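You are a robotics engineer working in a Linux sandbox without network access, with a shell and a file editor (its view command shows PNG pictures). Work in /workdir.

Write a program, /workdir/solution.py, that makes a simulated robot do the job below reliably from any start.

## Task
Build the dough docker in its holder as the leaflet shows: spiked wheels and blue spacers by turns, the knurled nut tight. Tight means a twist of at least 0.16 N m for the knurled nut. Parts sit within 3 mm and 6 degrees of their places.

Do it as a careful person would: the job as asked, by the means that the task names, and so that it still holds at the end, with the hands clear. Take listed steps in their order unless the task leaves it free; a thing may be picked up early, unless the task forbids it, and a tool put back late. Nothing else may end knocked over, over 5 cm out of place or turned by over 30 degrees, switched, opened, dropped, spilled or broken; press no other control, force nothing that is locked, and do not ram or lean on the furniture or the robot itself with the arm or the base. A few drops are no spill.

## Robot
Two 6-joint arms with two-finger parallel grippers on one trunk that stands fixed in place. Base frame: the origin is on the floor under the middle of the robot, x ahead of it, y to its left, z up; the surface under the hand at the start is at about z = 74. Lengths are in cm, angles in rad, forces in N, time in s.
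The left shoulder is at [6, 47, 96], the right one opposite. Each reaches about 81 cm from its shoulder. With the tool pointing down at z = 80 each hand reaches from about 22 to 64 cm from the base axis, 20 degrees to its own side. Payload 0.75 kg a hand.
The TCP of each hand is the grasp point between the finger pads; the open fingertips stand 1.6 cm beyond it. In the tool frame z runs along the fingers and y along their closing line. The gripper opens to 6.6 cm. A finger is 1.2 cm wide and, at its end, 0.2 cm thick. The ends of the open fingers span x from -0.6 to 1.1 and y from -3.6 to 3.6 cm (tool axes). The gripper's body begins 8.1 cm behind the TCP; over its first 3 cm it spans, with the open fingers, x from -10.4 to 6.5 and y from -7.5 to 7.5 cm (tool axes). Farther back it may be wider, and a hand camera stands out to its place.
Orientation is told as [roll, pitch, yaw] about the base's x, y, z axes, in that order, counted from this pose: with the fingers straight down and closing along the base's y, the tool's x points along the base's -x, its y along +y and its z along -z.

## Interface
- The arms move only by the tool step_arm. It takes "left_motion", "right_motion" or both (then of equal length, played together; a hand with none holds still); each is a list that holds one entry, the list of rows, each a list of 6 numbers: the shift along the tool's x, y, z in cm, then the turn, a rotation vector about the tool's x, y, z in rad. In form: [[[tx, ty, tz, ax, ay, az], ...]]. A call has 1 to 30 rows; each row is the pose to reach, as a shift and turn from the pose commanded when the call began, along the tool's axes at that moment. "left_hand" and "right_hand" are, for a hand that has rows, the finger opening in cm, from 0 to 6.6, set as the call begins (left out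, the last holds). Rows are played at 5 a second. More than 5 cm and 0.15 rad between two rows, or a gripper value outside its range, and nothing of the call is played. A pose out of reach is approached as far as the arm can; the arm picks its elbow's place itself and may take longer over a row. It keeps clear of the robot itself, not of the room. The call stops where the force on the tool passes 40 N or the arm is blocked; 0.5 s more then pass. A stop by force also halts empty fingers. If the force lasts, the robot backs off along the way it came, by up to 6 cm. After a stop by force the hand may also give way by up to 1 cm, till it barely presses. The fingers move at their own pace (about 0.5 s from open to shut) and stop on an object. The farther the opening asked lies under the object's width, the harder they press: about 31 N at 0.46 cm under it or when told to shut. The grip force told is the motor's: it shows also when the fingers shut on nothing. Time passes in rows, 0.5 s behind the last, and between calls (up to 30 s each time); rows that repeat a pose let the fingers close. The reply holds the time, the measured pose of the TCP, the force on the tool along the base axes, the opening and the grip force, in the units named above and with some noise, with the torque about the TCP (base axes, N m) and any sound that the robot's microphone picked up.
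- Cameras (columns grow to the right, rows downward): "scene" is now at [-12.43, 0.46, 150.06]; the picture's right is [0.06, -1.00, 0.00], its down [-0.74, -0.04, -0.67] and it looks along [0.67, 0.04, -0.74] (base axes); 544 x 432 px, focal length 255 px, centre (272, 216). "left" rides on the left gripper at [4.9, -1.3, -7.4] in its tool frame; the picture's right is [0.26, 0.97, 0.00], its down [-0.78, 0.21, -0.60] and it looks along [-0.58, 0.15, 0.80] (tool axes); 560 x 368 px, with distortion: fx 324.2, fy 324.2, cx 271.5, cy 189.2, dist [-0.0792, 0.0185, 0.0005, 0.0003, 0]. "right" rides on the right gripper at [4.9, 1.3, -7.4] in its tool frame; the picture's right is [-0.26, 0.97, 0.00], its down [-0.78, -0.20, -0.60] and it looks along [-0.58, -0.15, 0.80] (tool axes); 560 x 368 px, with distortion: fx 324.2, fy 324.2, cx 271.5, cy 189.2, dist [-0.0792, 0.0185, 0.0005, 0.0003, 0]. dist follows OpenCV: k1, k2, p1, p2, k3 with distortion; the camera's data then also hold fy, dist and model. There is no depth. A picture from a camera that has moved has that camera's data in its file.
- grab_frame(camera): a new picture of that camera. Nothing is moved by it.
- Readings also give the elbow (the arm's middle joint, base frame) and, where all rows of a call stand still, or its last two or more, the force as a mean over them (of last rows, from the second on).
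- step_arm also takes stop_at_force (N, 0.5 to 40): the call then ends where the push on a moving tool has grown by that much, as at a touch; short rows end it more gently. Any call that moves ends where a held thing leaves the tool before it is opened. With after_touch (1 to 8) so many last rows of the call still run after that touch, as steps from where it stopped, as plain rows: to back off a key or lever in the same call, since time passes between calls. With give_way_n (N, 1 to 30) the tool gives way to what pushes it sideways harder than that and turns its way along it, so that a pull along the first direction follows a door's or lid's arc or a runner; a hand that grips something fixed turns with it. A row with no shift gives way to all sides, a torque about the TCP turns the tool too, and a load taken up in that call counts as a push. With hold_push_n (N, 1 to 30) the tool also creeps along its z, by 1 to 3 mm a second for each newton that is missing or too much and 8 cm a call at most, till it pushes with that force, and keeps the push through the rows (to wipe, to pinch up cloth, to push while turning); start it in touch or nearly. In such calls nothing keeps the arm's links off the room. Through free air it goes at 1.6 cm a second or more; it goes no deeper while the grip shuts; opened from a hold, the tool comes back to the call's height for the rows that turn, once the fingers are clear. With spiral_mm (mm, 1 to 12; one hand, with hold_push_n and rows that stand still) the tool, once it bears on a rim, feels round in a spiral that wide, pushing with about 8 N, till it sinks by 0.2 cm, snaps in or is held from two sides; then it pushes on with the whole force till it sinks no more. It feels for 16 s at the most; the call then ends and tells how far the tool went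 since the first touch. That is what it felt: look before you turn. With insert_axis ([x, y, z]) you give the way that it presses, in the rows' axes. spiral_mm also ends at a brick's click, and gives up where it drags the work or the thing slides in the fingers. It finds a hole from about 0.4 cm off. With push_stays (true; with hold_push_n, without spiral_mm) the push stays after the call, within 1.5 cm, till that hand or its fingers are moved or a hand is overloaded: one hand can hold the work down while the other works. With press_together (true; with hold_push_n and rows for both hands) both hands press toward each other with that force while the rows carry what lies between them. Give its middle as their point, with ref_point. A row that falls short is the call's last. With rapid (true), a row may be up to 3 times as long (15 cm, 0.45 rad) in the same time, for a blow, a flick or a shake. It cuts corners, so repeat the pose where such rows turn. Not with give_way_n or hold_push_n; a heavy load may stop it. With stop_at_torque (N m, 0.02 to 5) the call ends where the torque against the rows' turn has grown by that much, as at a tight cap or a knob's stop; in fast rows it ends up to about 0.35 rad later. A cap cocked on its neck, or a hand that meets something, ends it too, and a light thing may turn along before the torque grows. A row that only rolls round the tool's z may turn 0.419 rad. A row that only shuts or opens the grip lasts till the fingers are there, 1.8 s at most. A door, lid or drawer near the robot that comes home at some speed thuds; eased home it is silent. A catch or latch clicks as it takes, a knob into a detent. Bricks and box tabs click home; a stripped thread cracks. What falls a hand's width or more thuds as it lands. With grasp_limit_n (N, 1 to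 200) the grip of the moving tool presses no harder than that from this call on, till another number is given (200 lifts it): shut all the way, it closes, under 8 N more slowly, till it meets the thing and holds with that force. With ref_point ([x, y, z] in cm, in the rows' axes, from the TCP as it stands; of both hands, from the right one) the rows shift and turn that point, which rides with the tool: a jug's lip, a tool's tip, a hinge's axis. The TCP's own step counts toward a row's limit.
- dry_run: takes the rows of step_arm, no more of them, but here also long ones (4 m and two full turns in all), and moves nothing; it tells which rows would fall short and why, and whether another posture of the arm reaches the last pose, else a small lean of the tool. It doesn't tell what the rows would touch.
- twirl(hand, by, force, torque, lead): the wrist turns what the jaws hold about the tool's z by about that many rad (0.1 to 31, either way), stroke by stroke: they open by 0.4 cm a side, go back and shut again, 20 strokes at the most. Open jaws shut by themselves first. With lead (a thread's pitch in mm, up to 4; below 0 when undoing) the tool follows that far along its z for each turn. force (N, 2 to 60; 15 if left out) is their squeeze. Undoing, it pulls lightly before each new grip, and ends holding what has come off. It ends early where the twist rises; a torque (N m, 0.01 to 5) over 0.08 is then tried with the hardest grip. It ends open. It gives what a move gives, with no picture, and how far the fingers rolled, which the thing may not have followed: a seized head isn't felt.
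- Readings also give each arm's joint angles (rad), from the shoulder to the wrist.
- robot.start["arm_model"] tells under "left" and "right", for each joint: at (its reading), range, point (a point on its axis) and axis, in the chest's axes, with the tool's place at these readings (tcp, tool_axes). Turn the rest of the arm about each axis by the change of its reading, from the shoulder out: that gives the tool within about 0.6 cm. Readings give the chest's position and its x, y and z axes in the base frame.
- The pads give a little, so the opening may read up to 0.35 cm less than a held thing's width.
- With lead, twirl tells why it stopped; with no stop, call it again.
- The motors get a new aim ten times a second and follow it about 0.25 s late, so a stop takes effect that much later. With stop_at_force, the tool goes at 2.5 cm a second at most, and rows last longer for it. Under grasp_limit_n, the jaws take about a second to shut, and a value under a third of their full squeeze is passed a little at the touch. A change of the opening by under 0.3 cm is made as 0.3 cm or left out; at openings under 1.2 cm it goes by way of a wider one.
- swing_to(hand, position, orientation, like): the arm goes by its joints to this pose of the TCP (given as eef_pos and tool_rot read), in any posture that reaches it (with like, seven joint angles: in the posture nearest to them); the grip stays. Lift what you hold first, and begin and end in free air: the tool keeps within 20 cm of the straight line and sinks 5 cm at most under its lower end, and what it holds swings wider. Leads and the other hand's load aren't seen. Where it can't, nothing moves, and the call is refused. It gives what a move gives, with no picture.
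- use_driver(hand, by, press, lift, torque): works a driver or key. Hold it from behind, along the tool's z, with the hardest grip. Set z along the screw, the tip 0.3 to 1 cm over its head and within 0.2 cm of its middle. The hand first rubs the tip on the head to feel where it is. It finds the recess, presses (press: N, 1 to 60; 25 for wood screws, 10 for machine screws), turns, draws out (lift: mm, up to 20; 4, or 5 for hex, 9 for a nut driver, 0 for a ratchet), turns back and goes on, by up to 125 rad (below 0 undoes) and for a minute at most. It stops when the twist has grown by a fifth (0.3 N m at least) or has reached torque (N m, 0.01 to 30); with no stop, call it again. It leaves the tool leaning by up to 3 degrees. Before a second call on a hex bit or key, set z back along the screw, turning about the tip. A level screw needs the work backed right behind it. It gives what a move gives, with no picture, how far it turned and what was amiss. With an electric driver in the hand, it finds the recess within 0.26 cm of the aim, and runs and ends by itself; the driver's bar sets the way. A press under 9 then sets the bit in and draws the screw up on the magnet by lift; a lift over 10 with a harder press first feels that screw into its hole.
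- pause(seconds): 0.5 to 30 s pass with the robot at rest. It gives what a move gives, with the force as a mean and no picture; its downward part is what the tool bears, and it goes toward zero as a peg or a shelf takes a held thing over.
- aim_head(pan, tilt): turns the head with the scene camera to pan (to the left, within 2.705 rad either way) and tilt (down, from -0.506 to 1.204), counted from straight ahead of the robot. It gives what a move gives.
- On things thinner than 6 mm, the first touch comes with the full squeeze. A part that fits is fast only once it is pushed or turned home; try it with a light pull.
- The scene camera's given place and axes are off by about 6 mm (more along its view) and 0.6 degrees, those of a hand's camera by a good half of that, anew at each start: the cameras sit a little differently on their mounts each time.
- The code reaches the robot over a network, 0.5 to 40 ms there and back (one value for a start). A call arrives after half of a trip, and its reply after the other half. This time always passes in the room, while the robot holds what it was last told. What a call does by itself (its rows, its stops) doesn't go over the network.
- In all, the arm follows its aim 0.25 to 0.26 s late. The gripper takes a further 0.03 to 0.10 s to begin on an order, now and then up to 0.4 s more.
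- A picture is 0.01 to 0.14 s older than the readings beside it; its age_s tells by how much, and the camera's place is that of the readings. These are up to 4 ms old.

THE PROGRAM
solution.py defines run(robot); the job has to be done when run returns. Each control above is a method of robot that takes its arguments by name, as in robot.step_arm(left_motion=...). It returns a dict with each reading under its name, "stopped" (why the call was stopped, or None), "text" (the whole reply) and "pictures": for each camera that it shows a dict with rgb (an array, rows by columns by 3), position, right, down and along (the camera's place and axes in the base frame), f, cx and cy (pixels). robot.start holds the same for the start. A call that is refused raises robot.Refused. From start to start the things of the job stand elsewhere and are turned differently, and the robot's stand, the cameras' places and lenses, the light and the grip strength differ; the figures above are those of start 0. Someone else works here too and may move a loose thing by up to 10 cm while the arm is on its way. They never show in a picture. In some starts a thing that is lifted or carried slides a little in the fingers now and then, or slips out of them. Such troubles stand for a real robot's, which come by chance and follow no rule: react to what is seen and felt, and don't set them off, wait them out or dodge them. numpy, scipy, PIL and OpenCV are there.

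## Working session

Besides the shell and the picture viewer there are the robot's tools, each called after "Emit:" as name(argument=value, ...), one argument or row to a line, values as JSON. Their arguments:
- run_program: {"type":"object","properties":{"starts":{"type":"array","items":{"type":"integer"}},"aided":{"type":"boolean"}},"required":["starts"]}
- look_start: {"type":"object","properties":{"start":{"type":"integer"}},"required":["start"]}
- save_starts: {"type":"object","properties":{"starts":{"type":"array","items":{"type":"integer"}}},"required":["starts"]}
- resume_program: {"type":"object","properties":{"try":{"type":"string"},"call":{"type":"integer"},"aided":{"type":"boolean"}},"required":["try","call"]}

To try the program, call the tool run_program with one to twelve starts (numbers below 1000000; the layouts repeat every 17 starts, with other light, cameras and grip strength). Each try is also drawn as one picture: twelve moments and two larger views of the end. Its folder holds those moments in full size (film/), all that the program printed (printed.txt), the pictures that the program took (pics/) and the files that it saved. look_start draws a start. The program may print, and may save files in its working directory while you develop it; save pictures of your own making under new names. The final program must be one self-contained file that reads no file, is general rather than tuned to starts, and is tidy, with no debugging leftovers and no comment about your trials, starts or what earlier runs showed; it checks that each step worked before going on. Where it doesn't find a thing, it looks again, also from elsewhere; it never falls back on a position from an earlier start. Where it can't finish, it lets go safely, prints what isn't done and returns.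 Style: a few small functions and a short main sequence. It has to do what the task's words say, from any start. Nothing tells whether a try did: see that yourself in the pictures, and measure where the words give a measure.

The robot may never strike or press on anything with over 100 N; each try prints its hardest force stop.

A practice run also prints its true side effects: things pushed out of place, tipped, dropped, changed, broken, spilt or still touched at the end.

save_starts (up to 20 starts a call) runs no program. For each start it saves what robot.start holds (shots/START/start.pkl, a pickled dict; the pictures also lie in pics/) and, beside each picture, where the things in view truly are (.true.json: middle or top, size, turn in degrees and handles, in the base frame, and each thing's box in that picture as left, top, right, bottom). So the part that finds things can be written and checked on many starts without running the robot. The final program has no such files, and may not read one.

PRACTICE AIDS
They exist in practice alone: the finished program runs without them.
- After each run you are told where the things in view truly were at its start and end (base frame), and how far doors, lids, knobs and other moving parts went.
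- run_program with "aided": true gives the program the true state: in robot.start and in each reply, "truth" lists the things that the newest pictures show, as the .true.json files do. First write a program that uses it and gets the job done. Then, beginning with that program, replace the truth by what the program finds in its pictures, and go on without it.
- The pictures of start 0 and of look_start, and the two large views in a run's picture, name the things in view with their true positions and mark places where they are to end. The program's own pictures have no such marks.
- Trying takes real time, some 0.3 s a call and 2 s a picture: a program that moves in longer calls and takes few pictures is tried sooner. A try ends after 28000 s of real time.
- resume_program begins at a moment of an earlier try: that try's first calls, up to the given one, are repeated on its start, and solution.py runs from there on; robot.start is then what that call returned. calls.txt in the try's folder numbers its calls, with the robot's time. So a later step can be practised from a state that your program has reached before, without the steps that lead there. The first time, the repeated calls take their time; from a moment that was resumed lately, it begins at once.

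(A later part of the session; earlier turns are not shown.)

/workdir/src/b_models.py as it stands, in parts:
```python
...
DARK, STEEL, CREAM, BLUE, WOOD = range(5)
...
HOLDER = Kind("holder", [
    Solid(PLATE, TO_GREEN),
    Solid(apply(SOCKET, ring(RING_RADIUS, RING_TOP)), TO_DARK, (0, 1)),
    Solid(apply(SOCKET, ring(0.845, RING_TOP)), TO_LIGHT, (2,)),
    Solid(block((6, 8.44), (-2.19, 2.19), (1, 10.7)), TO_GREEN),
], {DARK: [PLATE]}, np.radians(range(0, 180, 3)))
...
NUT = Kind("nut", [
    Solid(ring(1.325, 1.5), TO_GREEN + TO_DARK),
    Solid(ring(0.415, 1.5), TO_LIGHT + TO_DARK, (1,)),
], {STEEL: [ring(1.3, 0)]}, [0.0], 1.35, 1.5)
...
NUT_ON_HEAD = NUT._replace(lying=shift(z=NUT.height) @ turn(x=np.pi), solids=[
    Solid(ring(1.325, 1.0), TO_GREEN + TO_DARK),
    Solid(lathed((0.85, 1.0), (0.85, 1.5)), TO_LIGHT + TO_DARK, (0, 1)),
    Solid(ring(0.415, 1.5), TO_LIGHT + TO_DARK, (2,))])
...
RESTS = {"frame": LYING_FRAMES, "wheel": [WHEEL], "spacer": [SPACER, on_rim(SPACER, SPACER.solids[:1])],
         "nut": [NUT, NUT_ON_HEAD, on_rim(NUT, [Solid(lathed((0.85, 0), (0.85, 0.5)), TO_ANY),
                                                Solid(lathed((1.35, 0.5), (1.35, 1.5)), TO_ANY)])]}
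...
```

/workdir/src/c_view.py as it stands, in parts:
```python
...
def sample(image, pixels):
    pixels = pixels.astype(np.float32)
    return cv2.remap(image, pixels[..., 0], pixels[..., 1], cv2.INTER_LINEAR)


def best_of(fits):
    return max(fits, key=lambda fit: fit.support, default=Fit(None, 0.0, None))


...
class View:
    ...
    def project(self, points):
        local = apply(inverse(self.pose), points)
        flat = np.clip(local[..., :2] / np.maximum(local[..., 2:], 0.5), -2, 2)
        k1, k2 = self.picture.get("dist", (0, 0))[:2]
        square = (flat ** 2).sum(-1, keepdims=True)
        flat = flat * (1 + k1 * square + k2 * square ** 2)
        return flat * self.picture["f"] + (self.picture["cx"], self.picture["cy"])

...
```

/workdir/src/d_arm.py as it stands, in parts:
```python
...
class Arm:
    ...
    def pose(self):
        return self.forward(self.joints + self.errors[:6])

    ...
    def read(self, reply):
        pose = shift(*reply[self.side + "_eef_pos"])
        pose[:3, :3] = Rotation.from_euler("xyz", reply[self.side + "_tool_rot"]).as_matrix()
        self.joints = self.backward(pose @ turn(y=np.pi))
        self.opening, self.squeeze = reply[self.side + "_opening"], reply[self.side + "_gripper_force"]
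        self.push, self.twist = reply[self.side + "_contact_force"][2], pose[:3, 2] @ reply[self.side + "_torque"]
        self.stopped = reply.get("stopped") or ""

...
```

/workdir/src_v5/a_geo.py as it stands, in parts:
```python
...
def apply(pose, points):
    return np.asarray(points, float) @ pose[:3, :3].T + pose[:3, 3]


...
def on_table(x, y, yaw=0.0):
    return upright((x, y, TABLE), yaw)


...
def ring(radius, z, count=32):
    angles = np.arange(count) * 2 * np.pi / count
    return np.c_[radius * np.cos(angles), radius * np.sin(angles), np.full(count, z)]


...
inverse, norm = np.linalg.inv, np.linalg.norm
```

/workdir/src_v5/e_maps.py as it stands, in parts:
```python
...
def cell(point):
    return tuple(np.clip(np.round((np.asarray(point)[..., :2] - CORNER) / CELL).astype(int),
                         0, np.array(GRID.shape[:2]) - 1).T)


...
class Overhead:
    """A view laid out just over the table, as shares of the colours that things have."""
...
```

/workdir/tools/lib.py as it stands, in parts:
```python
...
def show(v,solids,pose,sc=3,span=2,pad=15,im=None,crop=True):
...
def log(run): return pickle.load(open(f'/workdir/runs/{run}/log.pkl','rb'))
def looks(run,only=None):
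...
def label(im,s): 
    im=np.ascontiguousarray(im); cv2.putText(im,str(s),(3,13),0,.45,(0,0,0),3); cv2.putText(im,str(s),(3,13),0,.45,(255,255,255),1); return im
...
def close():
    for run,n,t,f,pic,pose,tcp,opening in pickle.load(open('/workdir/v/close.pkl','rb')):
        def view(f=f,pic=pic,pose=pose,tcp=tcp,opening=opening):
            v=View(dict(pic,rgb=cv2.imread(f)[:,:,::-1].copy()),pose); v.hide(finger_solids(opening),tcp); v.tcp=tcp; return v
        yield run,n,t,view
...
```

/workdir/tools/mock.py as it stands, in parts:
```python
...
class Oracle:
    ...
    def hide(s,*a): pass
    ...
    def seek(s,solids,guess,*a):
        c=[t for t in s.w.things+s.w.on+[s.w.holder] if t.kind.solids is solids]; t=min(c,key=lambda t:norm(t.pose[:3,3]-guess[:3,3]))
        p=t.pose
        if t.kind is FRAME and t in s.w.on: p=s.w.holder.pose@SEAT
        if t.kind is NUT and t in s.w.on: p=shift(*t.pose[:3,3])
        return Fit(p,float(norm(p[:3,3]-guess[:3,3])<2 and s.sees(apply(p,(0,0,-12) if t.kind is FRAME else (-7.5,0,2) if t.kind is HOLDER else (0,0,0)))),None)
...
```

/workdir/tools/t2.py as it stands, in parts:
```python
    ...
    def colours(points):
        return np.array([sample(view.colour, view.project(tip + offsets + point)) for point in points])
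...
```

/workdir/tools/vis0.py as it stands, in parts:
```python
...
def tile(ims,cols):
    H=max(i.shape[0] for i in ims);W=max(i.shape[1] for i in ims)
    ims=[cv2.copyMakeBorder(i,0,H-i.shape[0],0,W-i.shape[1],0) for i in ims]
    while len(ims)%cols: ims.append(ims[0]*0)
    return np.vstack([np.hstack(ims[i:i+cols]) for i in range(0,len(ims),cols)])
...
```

View /workdir/v/a.png

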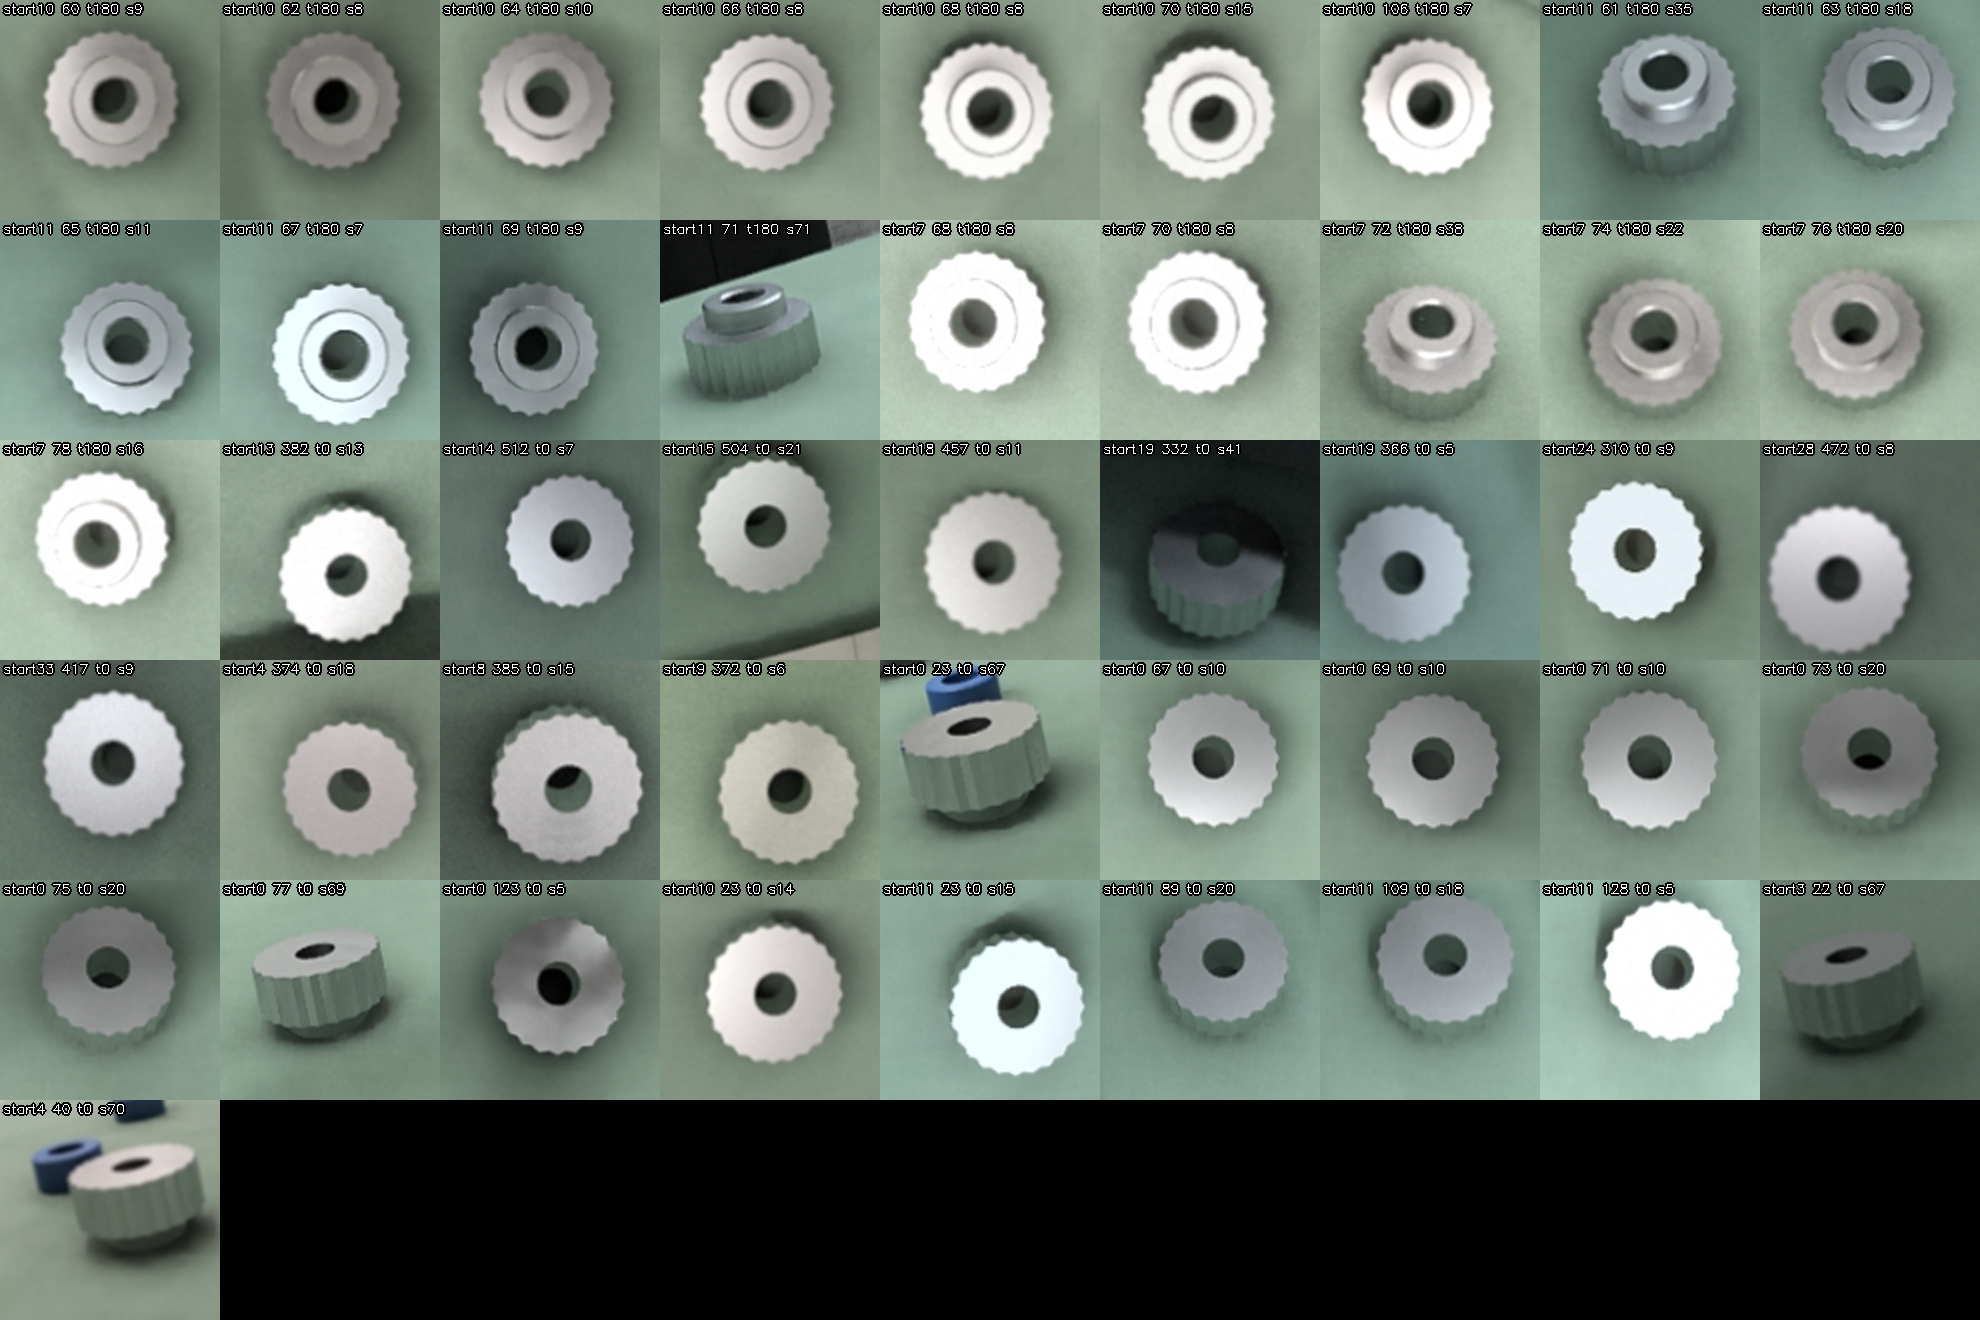

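```bash
cd /workdir && cat > tools/t35.py <<'EOF'
import sys
exec(open('/workdir/tools/lib.py').read())
SP=[0.6, 0.6, 0.2, 0.005, 0.005, 0.1]
def rough(v,pose):
    light=sample(v.colour[...,0],v.project(apply(pose,[ring(r,1.5) for r in np.linspace(.6,1.08,13)])))
    return np.median(abs(light[4:]+light[:-4]-2*light[2:-2]).max(0))
for tilt in (180,0):
    for run,n,t,view in [c for c in close() if 'nut' in c[2]['name'] and c[2]['tilt']==tilt]:
        v=view(); d=np.array(t['centre'])-v.pose[:3,3]; g=on_table(*t['centre'][:2])
        f=v.seek(NUT.solids,g,SP,1.0,(8,5,3,2)); h=v.seek(NUT_ON_HEAD.solids,g,SP,1.0,(8,5,3,2))
        print(run,n,tilt,f"slant {np.degrees(np.arccos(-d[2]/norm(d))):.0f} flat {f.support:.2f} head {h.support:.2f} rough {rough(v,f.pose):.3f} {rough(v,h.pose):.3f}",(f.pose-g)[:3,3],(h.pose-g)[:3,3])
EOF
python3 tools/t35.py; cat > tools/t36.py <<'EOF'
import sys
exec(open('/workdir/tools/lib.py').read())
SP=[0.6, 0.6, 0.2, 0.005, 0.005, 0.1]; ims=[]
K=RESTS['nut'][2]
for run,n,t,view in [c for c in close() if 'nut' in c[2]['name'] and c[2]['tilt']==90][:45]:
    v=view(); d=np.array(t['centre'])-v.pose[:3,3]
    fs=[v.seek(K.solids,on_table(*t['centre'][:2],np.radians(t['yaw']+90)+k*np.pi),SP,1.0,(8,5,3,2)) for k in (0,1)]
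    f=best_of(fs); im=show(v,K.solids,f.pose,2,crop=False); c=v.project(np.array(t['centre']))*2
    ims.append(label(cv2.getRectSubPix(im,(220,220),tuple(map(float,c)))[::-1,::-1],f"{run[9:]} {n} {fs[0].support:.2f} {fs[1].support:.2f} s{np.degrees(np.arccos(-d[2]/norm(d))):.0f}"))
cv2.imwrite('/workdir/v/a.png',tile(ims,9))
EOF
python3 tools/t36.py
```

```text
041_start10 60 180 slant 9 flat 0.87 head 0.79 rough 0.126 0.127 [ 0.11  0.25 -0.24] [0.11 0.23 0.02]
041_start10 62 180 slant 8 flat 0.89 head 0.81 rough 0.097 0.092 [ 0.08  0.25 -0.22] [0.09 0.23 0.01]
041_start10 64 180 slant 10 flat 0.87 head 0.73 rough 0.100 0.086 [ 0.09  0.17 -0.25] [ 0.13  0.19 -0.01]
041_start10 66 180 slant 8 flat 0.85 head 0.79 rough 0.225 0.221 [ 0.13  0.21 -0.27] [ 0.11  0.17 -0.01]
041_start10 68 180 slant 8 flat 0.86 head 0.77 rough 0.215 0.215 [ 0.1   0.07 -0.27] [ 0.06  0.07 -0.  ]
041_start10 70 180 slant 15 flat 0.82 head 0.82 rough 0.245 0.186 [ 0.09  0.03 -0.27] [ 0.02  0.04 -0.01]
041_start10 106 180 slant 7 flat 0.86 head 0.66 rough 0.179 0.174 [ 0.13 -0.01 -0.24] [ 0.11 -0.03  0.02]
041_start11 61 180 slant 35 flat 0.78 head 0.74 rough 0.268 0.206 [-0.34 -0.24 -0.4 ] [-0.34 -0.27  0.07]
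041_start11 63 180 slant 18 flat 0.82 head 0.69 rough 0.230 0.162 [-0.36 -0.29 -0.36] [-0.36 -0.32  0.05]
041_start11 65 180 slant 11 flat 0.88 head 0.69 rough 0.177 0.182 [-0.38 -0.34 -0.42] [-0.34 -0.35 -0.2 ]
041_start11 67 180 slant 7 flat 0.81 head 0.74 rough 0.308 0.314 [-0.35 -0.29 -0.4 ] [-0.37 -0.33 -0.14]
041_start11 69 180 slant 9 flat 0.90 head 0.75 rough 0.162 0.172 [-0.38 -0.35 -0.4 ] [-0.34 -0.36 -0.17]
041_start11 71 180 slant 71 flat 0.70 head 0.85 rough 0.072 0.062 [-0.31 -0.32 -0.53] [-0.45 -0.27 -0.08]
041_start7 68 180 slant 8 flat 0.85 head 0.19 rough 0.030 0.046 [ 0.02  0.3  -0.22] [-0.03  0.2   0.04]
041_start7 70 180 slant 8 flat 0.84 head 0.68 rough 0.116 0.113 [ 0.01  0.29 -0.31] [-0.04  0.3  -0.05]
041_start7 72 180 slant 38 flat 0.81 head 0.77 rough 0.198 0.098 [-0.07  0.31 -0.56] [-0.05  0.15 -0.27]
041_start7 74 180 slant 22 flat 0.81 head 0.71 rough 0.163 0.100 [-0.04  0.32 -0.5 ] [-0.06  0.24 -0.22]
041_start7 76 180 slant 20 flat 0.81 head 0.70 rough 0.167 0.095 [-0.04  0.3  -0.49] [-0.02  0.3  -0.09]
041_start7 78 180 slant 16 flat 0.84 head 0.67 rough 0.172 0.086 [-0.    0.35 -0.3 ] [-0.06  0.31 -0.01]
040_start13 382 0 slant 13 flat 1.00 head 0.53 rough 0.008 0.013 [-0.39 -0.16  0.03] [-0.46 -0.19  0.26]
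040_start14 512 0 slant 7 flat 1.00 head 0.58 rough 0.006 0.007 [ 0.24 -0.35 -0.15] [ 0.23 -0.37  0.16]
040_start15 504 0 slant 21 flat 1.00 head 0.52 rough 0.007 0.026 [ 0.76  0.1  -0.06] [0.69 0.07 0.21]
040_start18 457 0 slant 11 flat 1.00 head 0.54 rough 0.007 0.009 [-0.21  0.04 -0.08] [-0.22 -0.    0.16]
040_start19 332 0 slant 41 flat 0.90 head 0.53 rough 0.033 0.107 [ 0.41  0.26 -0.24] [0.39 0.25 0.25]
040_start19 366 0 slant 5 flat 1.00 head 0.58 rough 0.006 0.008 [ 0.59  0.26 -0.18] [0.61 0.27 0.12]
040_start24 310 0 slant 9 flat 0.99 head 0.54 rough 0.003 0.004 [-0.19  0.1  -0.08] [-0.23  0.08  0.21]
040_start28 472 0 slant 8 flat 1.00 head 0.55 rough 0.006 0.007 [-0.41 -0.55  0.1 ] [-0.43 -0.59  0.37]
040_start33 417 0 slant 9 flat 1.00 head 0.57 rough 0.010 0.010 [ 0.04  0.24 -0.05] [0.02 0.23 0.28]
040_start4 374 0 slant 18 flat 1.00 head 0.53 rough 0.009 0.016 [ 0.47  0.32 -0.16] [0.49 0.28 0.17]
040_start8 385 0 slant 15 flat 0.94 head 0.45 rough 0.012 0.024 [-0.01 -0.27  0.22] [-0.04 -0.3   0.56]
040_start9 372 0 slant 6 flat 1.00 head 0.56 rough 0.011 0.012 [ 0.46 -0.09  0.07] [ 0.48 -0.1   0.33]
041_start0 23 0 slant 67 flat 0.99 head 0.49 rough 0.013 0.118 [0.01 0.2  0.11] [-0.08  0.2   0.64]
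041_start0 67 0 slant 10 flat 0.98 head 0.56 rough 0.006 0.006 [ 0.14 -0.04 -0.08] [ 0.17 -0.07  0.18]
041_start0 69 0 slant 10 flat 0.98 head 0.55 rough 0.007 0.008 [ 0.11  0.   -0.07] [ 0.16 -0.    0.2 ]
041_start0 71 0 slant 10 flat 1.00 head 0.55 rough 0.007 0.006 [ 0.13 -0.04 -0.08] [ 0.15 -0.07  0.24]
041_start0 73 0 slant 20 flat 0.99 head 0.55 rough 0.012 0.035 [ 0.17  0.02 -0.08] [0.17 0.02 0.42]
041_start0 75 0 slant 20 flat 0.98 head 0.53 rough 0.011 0.020 [ 0.19 -0.   -0.03] [ 0.2  -0.01  0.41]
041_start0 77 0 slant 69 flat 0.97 head 0.39 rough 0.013 0.005 [0.13 0.08 0.07] [0.11 0.08 0.56]
041_start0 123 0 slant 5 flat 0.99 head 0.57 rough 0.019 0.022 [ 0.02  0.15 -0.06] [0.03 0.15 0.25]
041_start10 23 0 slant 14 flat 1.00 head 0.51 rough 0.005 0.008 [ 0.09  0.01 -0.01] [ 0.03 -0.03  0.25]
041_start11 23 0 slant 15 flat 1.00 head 0.51 rough 0.003 0.010 [-0.37 -0.33 -0.06] [-0.42 -0.34  0.27]
041_start11 89 0 slant 20 flat 0.96 head 0.54 rough 0.009 0.034 [-0.39 -0.35 -0.13] [-0.39 -0.38  0.29]
041_start11 109 0 slant 18 flat 0.99 head 0.53 rough 0.008 0.026 [-0.42 -0.4  -0.15] [-0.41 -0.41  0.32]
041_start11 128 0 slant 5 flat 0.99 head 0.60 rough 0.002 0.002 [-0.37 -0.4  -0.05] [-0.38 -0.39  0.35]
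041_start3 22 0 slant 67 flat 1.00 head 0.39 rough 0.013 0.007 [ 0.33  0.12 -0.09] [0.32 0.14 0.42]
041_start4 40 0 slant 70 flat 1.00 head 0.32 rough 0.022 0.024 [0.61 0.15 0.01] [0.15 0.13 0.43]
041_start4 59 0 slant 67 flat 0.98 head 0.28 rough 0.015 0.034 [0.62 0.34 0.06] [ 0.85  0.42 -0.68]
041_start6 22 0 slant 70 flat 1.00 head 0.44 rough 0.018 0.010 [ 0.13  0.1  -0.01] [0.16 0.   0.46]
041_start6 75 0 slant 26 flat 0.96 head 0.27 rough 0.016 0.016 [ 0.29  0.42 -0.18] [0.12 0.43 0.14]
041_start6 77 0 slant 25 flat 0.87 head 0.38 rough 0.017 0.160 [ 0.2   0.4  -0.02] [0.32 0.36 0.28]
041_start6 79 0 slant 16 flat 1.00 head 0.48 rough 0.005 0.007 [ 0.24  0.25 -0.03] [0.19 0.28 0.21]
041_start6 81 0 slant 16 flat 1.00 head 0.45 rough 0.004 0.005 [ 0.25  0.22 -0.02] [0.19 0.26 0.19]
041_start6 83 0 slant 26 flat 0.98 head 0.40 rough 0.016 0.146 [ 0.19  0.32 -0.1 ] [0.2  0.27 0.31]
041_start6 85 0 slant 64 flat 1.00 head 0.25 rough 0.012 0.030 [ 0.14  0.31 -0.09] [ 0.15 -0.22 -0.09]
041_start6 138 0 slant 20 flat 0.99 head 0.49 rough 0.013 0.015 [ 0.24  0.36 -0.18] [0.22 0.3  0.13]
041_start7 24 0 slant 70 flat 0.97 head 0.38 rough 0.019 0.009 [-0.02  0.16 -0.17] [-0.02  0.13  0.32]
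041_start9 35 0 slant 69 flat 0.89 head 0.37 rough 0.018 0.011 [ 0.75  0.03 -0.09] [0.74 0.01 0.41]
```

View /workdir/v/a.png

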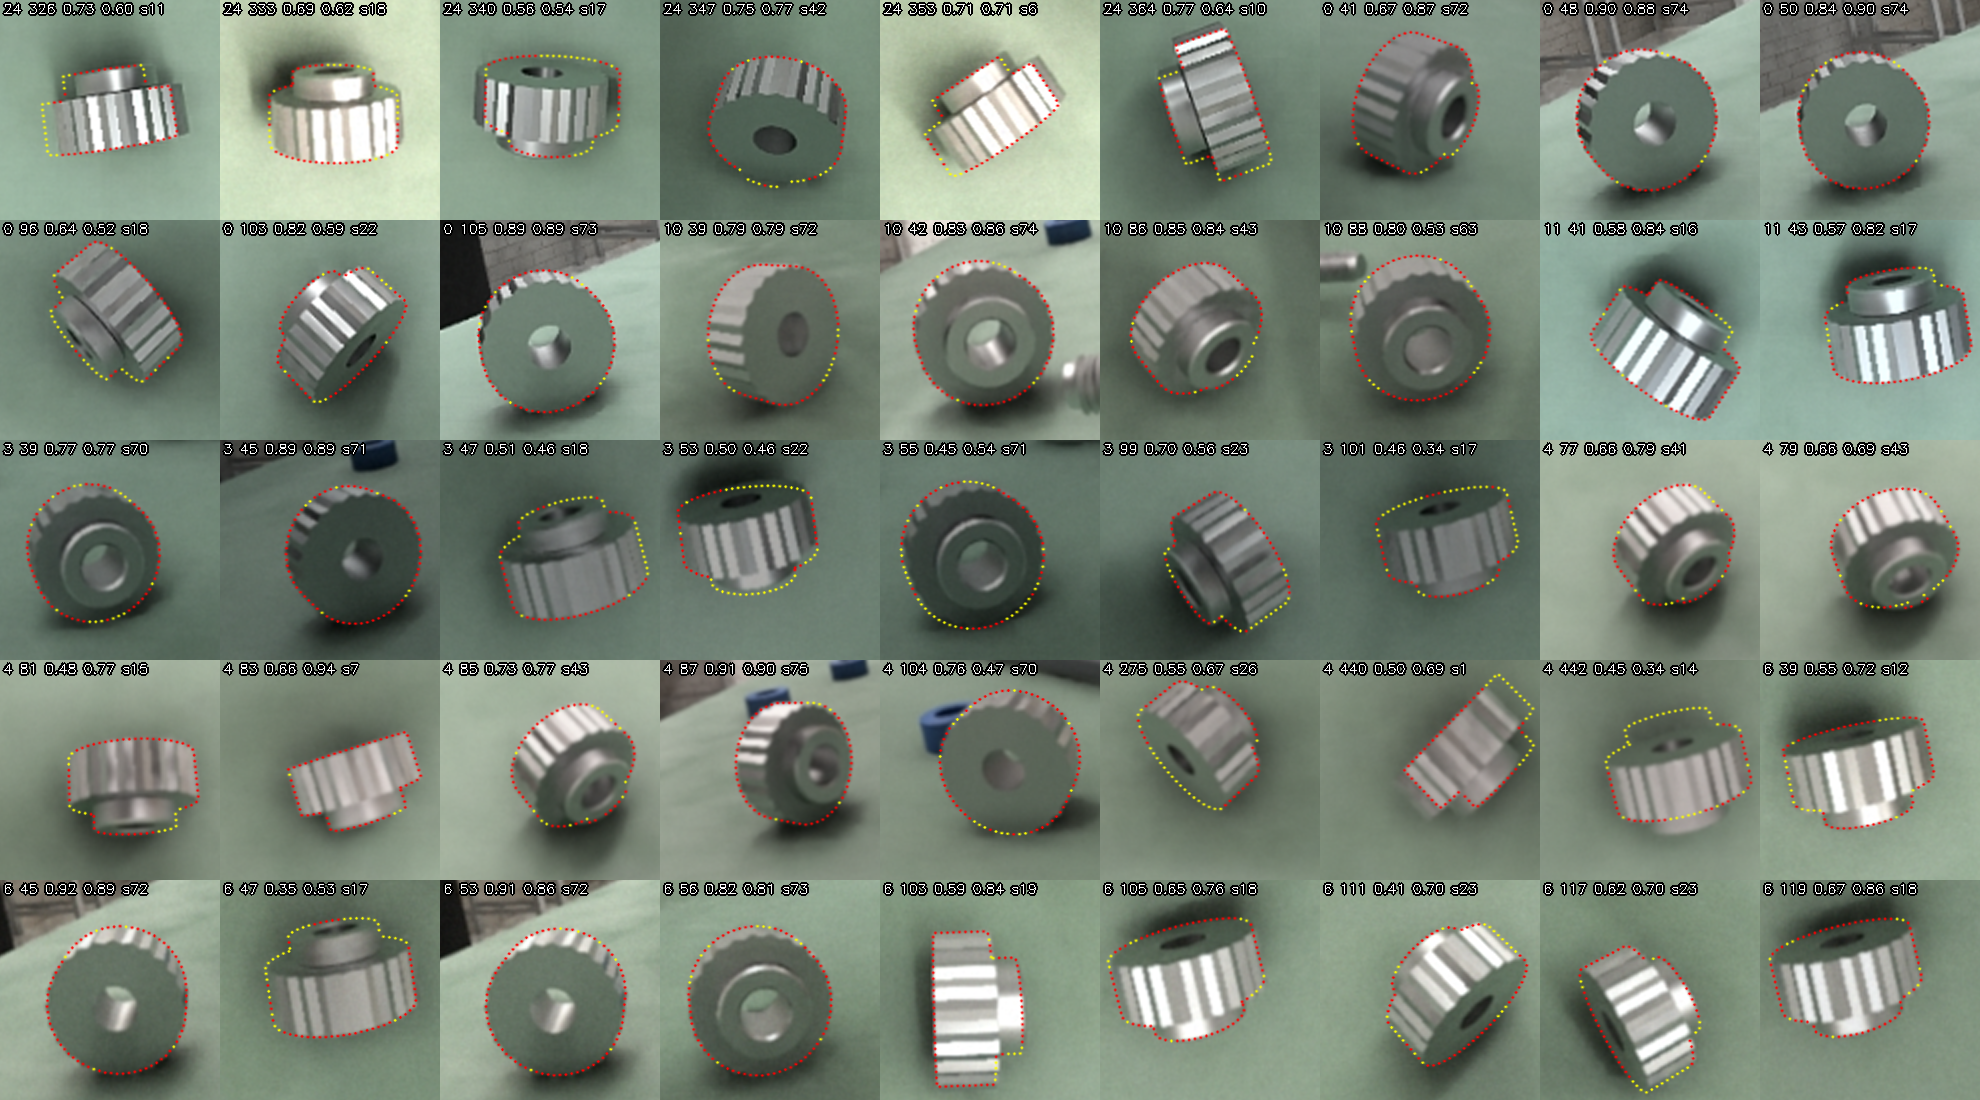

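```bash
cd /workdir && cat > tools/t37.py <<'EOF'
import sys
exec(open('/workdir/tools/lib.py').read())
ims=[]
for run in ['041_start%d'%s for s in (0,3,4,6,7,10)]:
    L=log(run); O=[e for e in L if e[0]=='over'][-1]; v=looks(run,[O[1]])[O[1]]
    v.hide(HOLDER.solids[1:],O[2]); o=Overhead(v); i,j=cell(O[2][:3,3]); sl=np.s_[max(i-65,0):i+65,j-65:j+65]
    m=np.dstack([o.colours[BLUE],o.colours[CREAM],o.colours[STEEL]*.5])[sl]*o.seen[sl][...,None]
    ims+= [label(cv2.resize(v.picture['rgb'][::-1,::-1,::-1],None,fx=1,fy=1),run), cv2.resize(np.uint8(m*255),(368,368),interpolation=cv2.INTER_NEAREST)]
rows=[np.hstack(ims[k:k+4]) for k in range(0,12,4)]
cv2.imwrite('/workdir/v/a.png',np.vstack(rows))
EOF
python3 tools/t37.py
```

```text
(no output)
```

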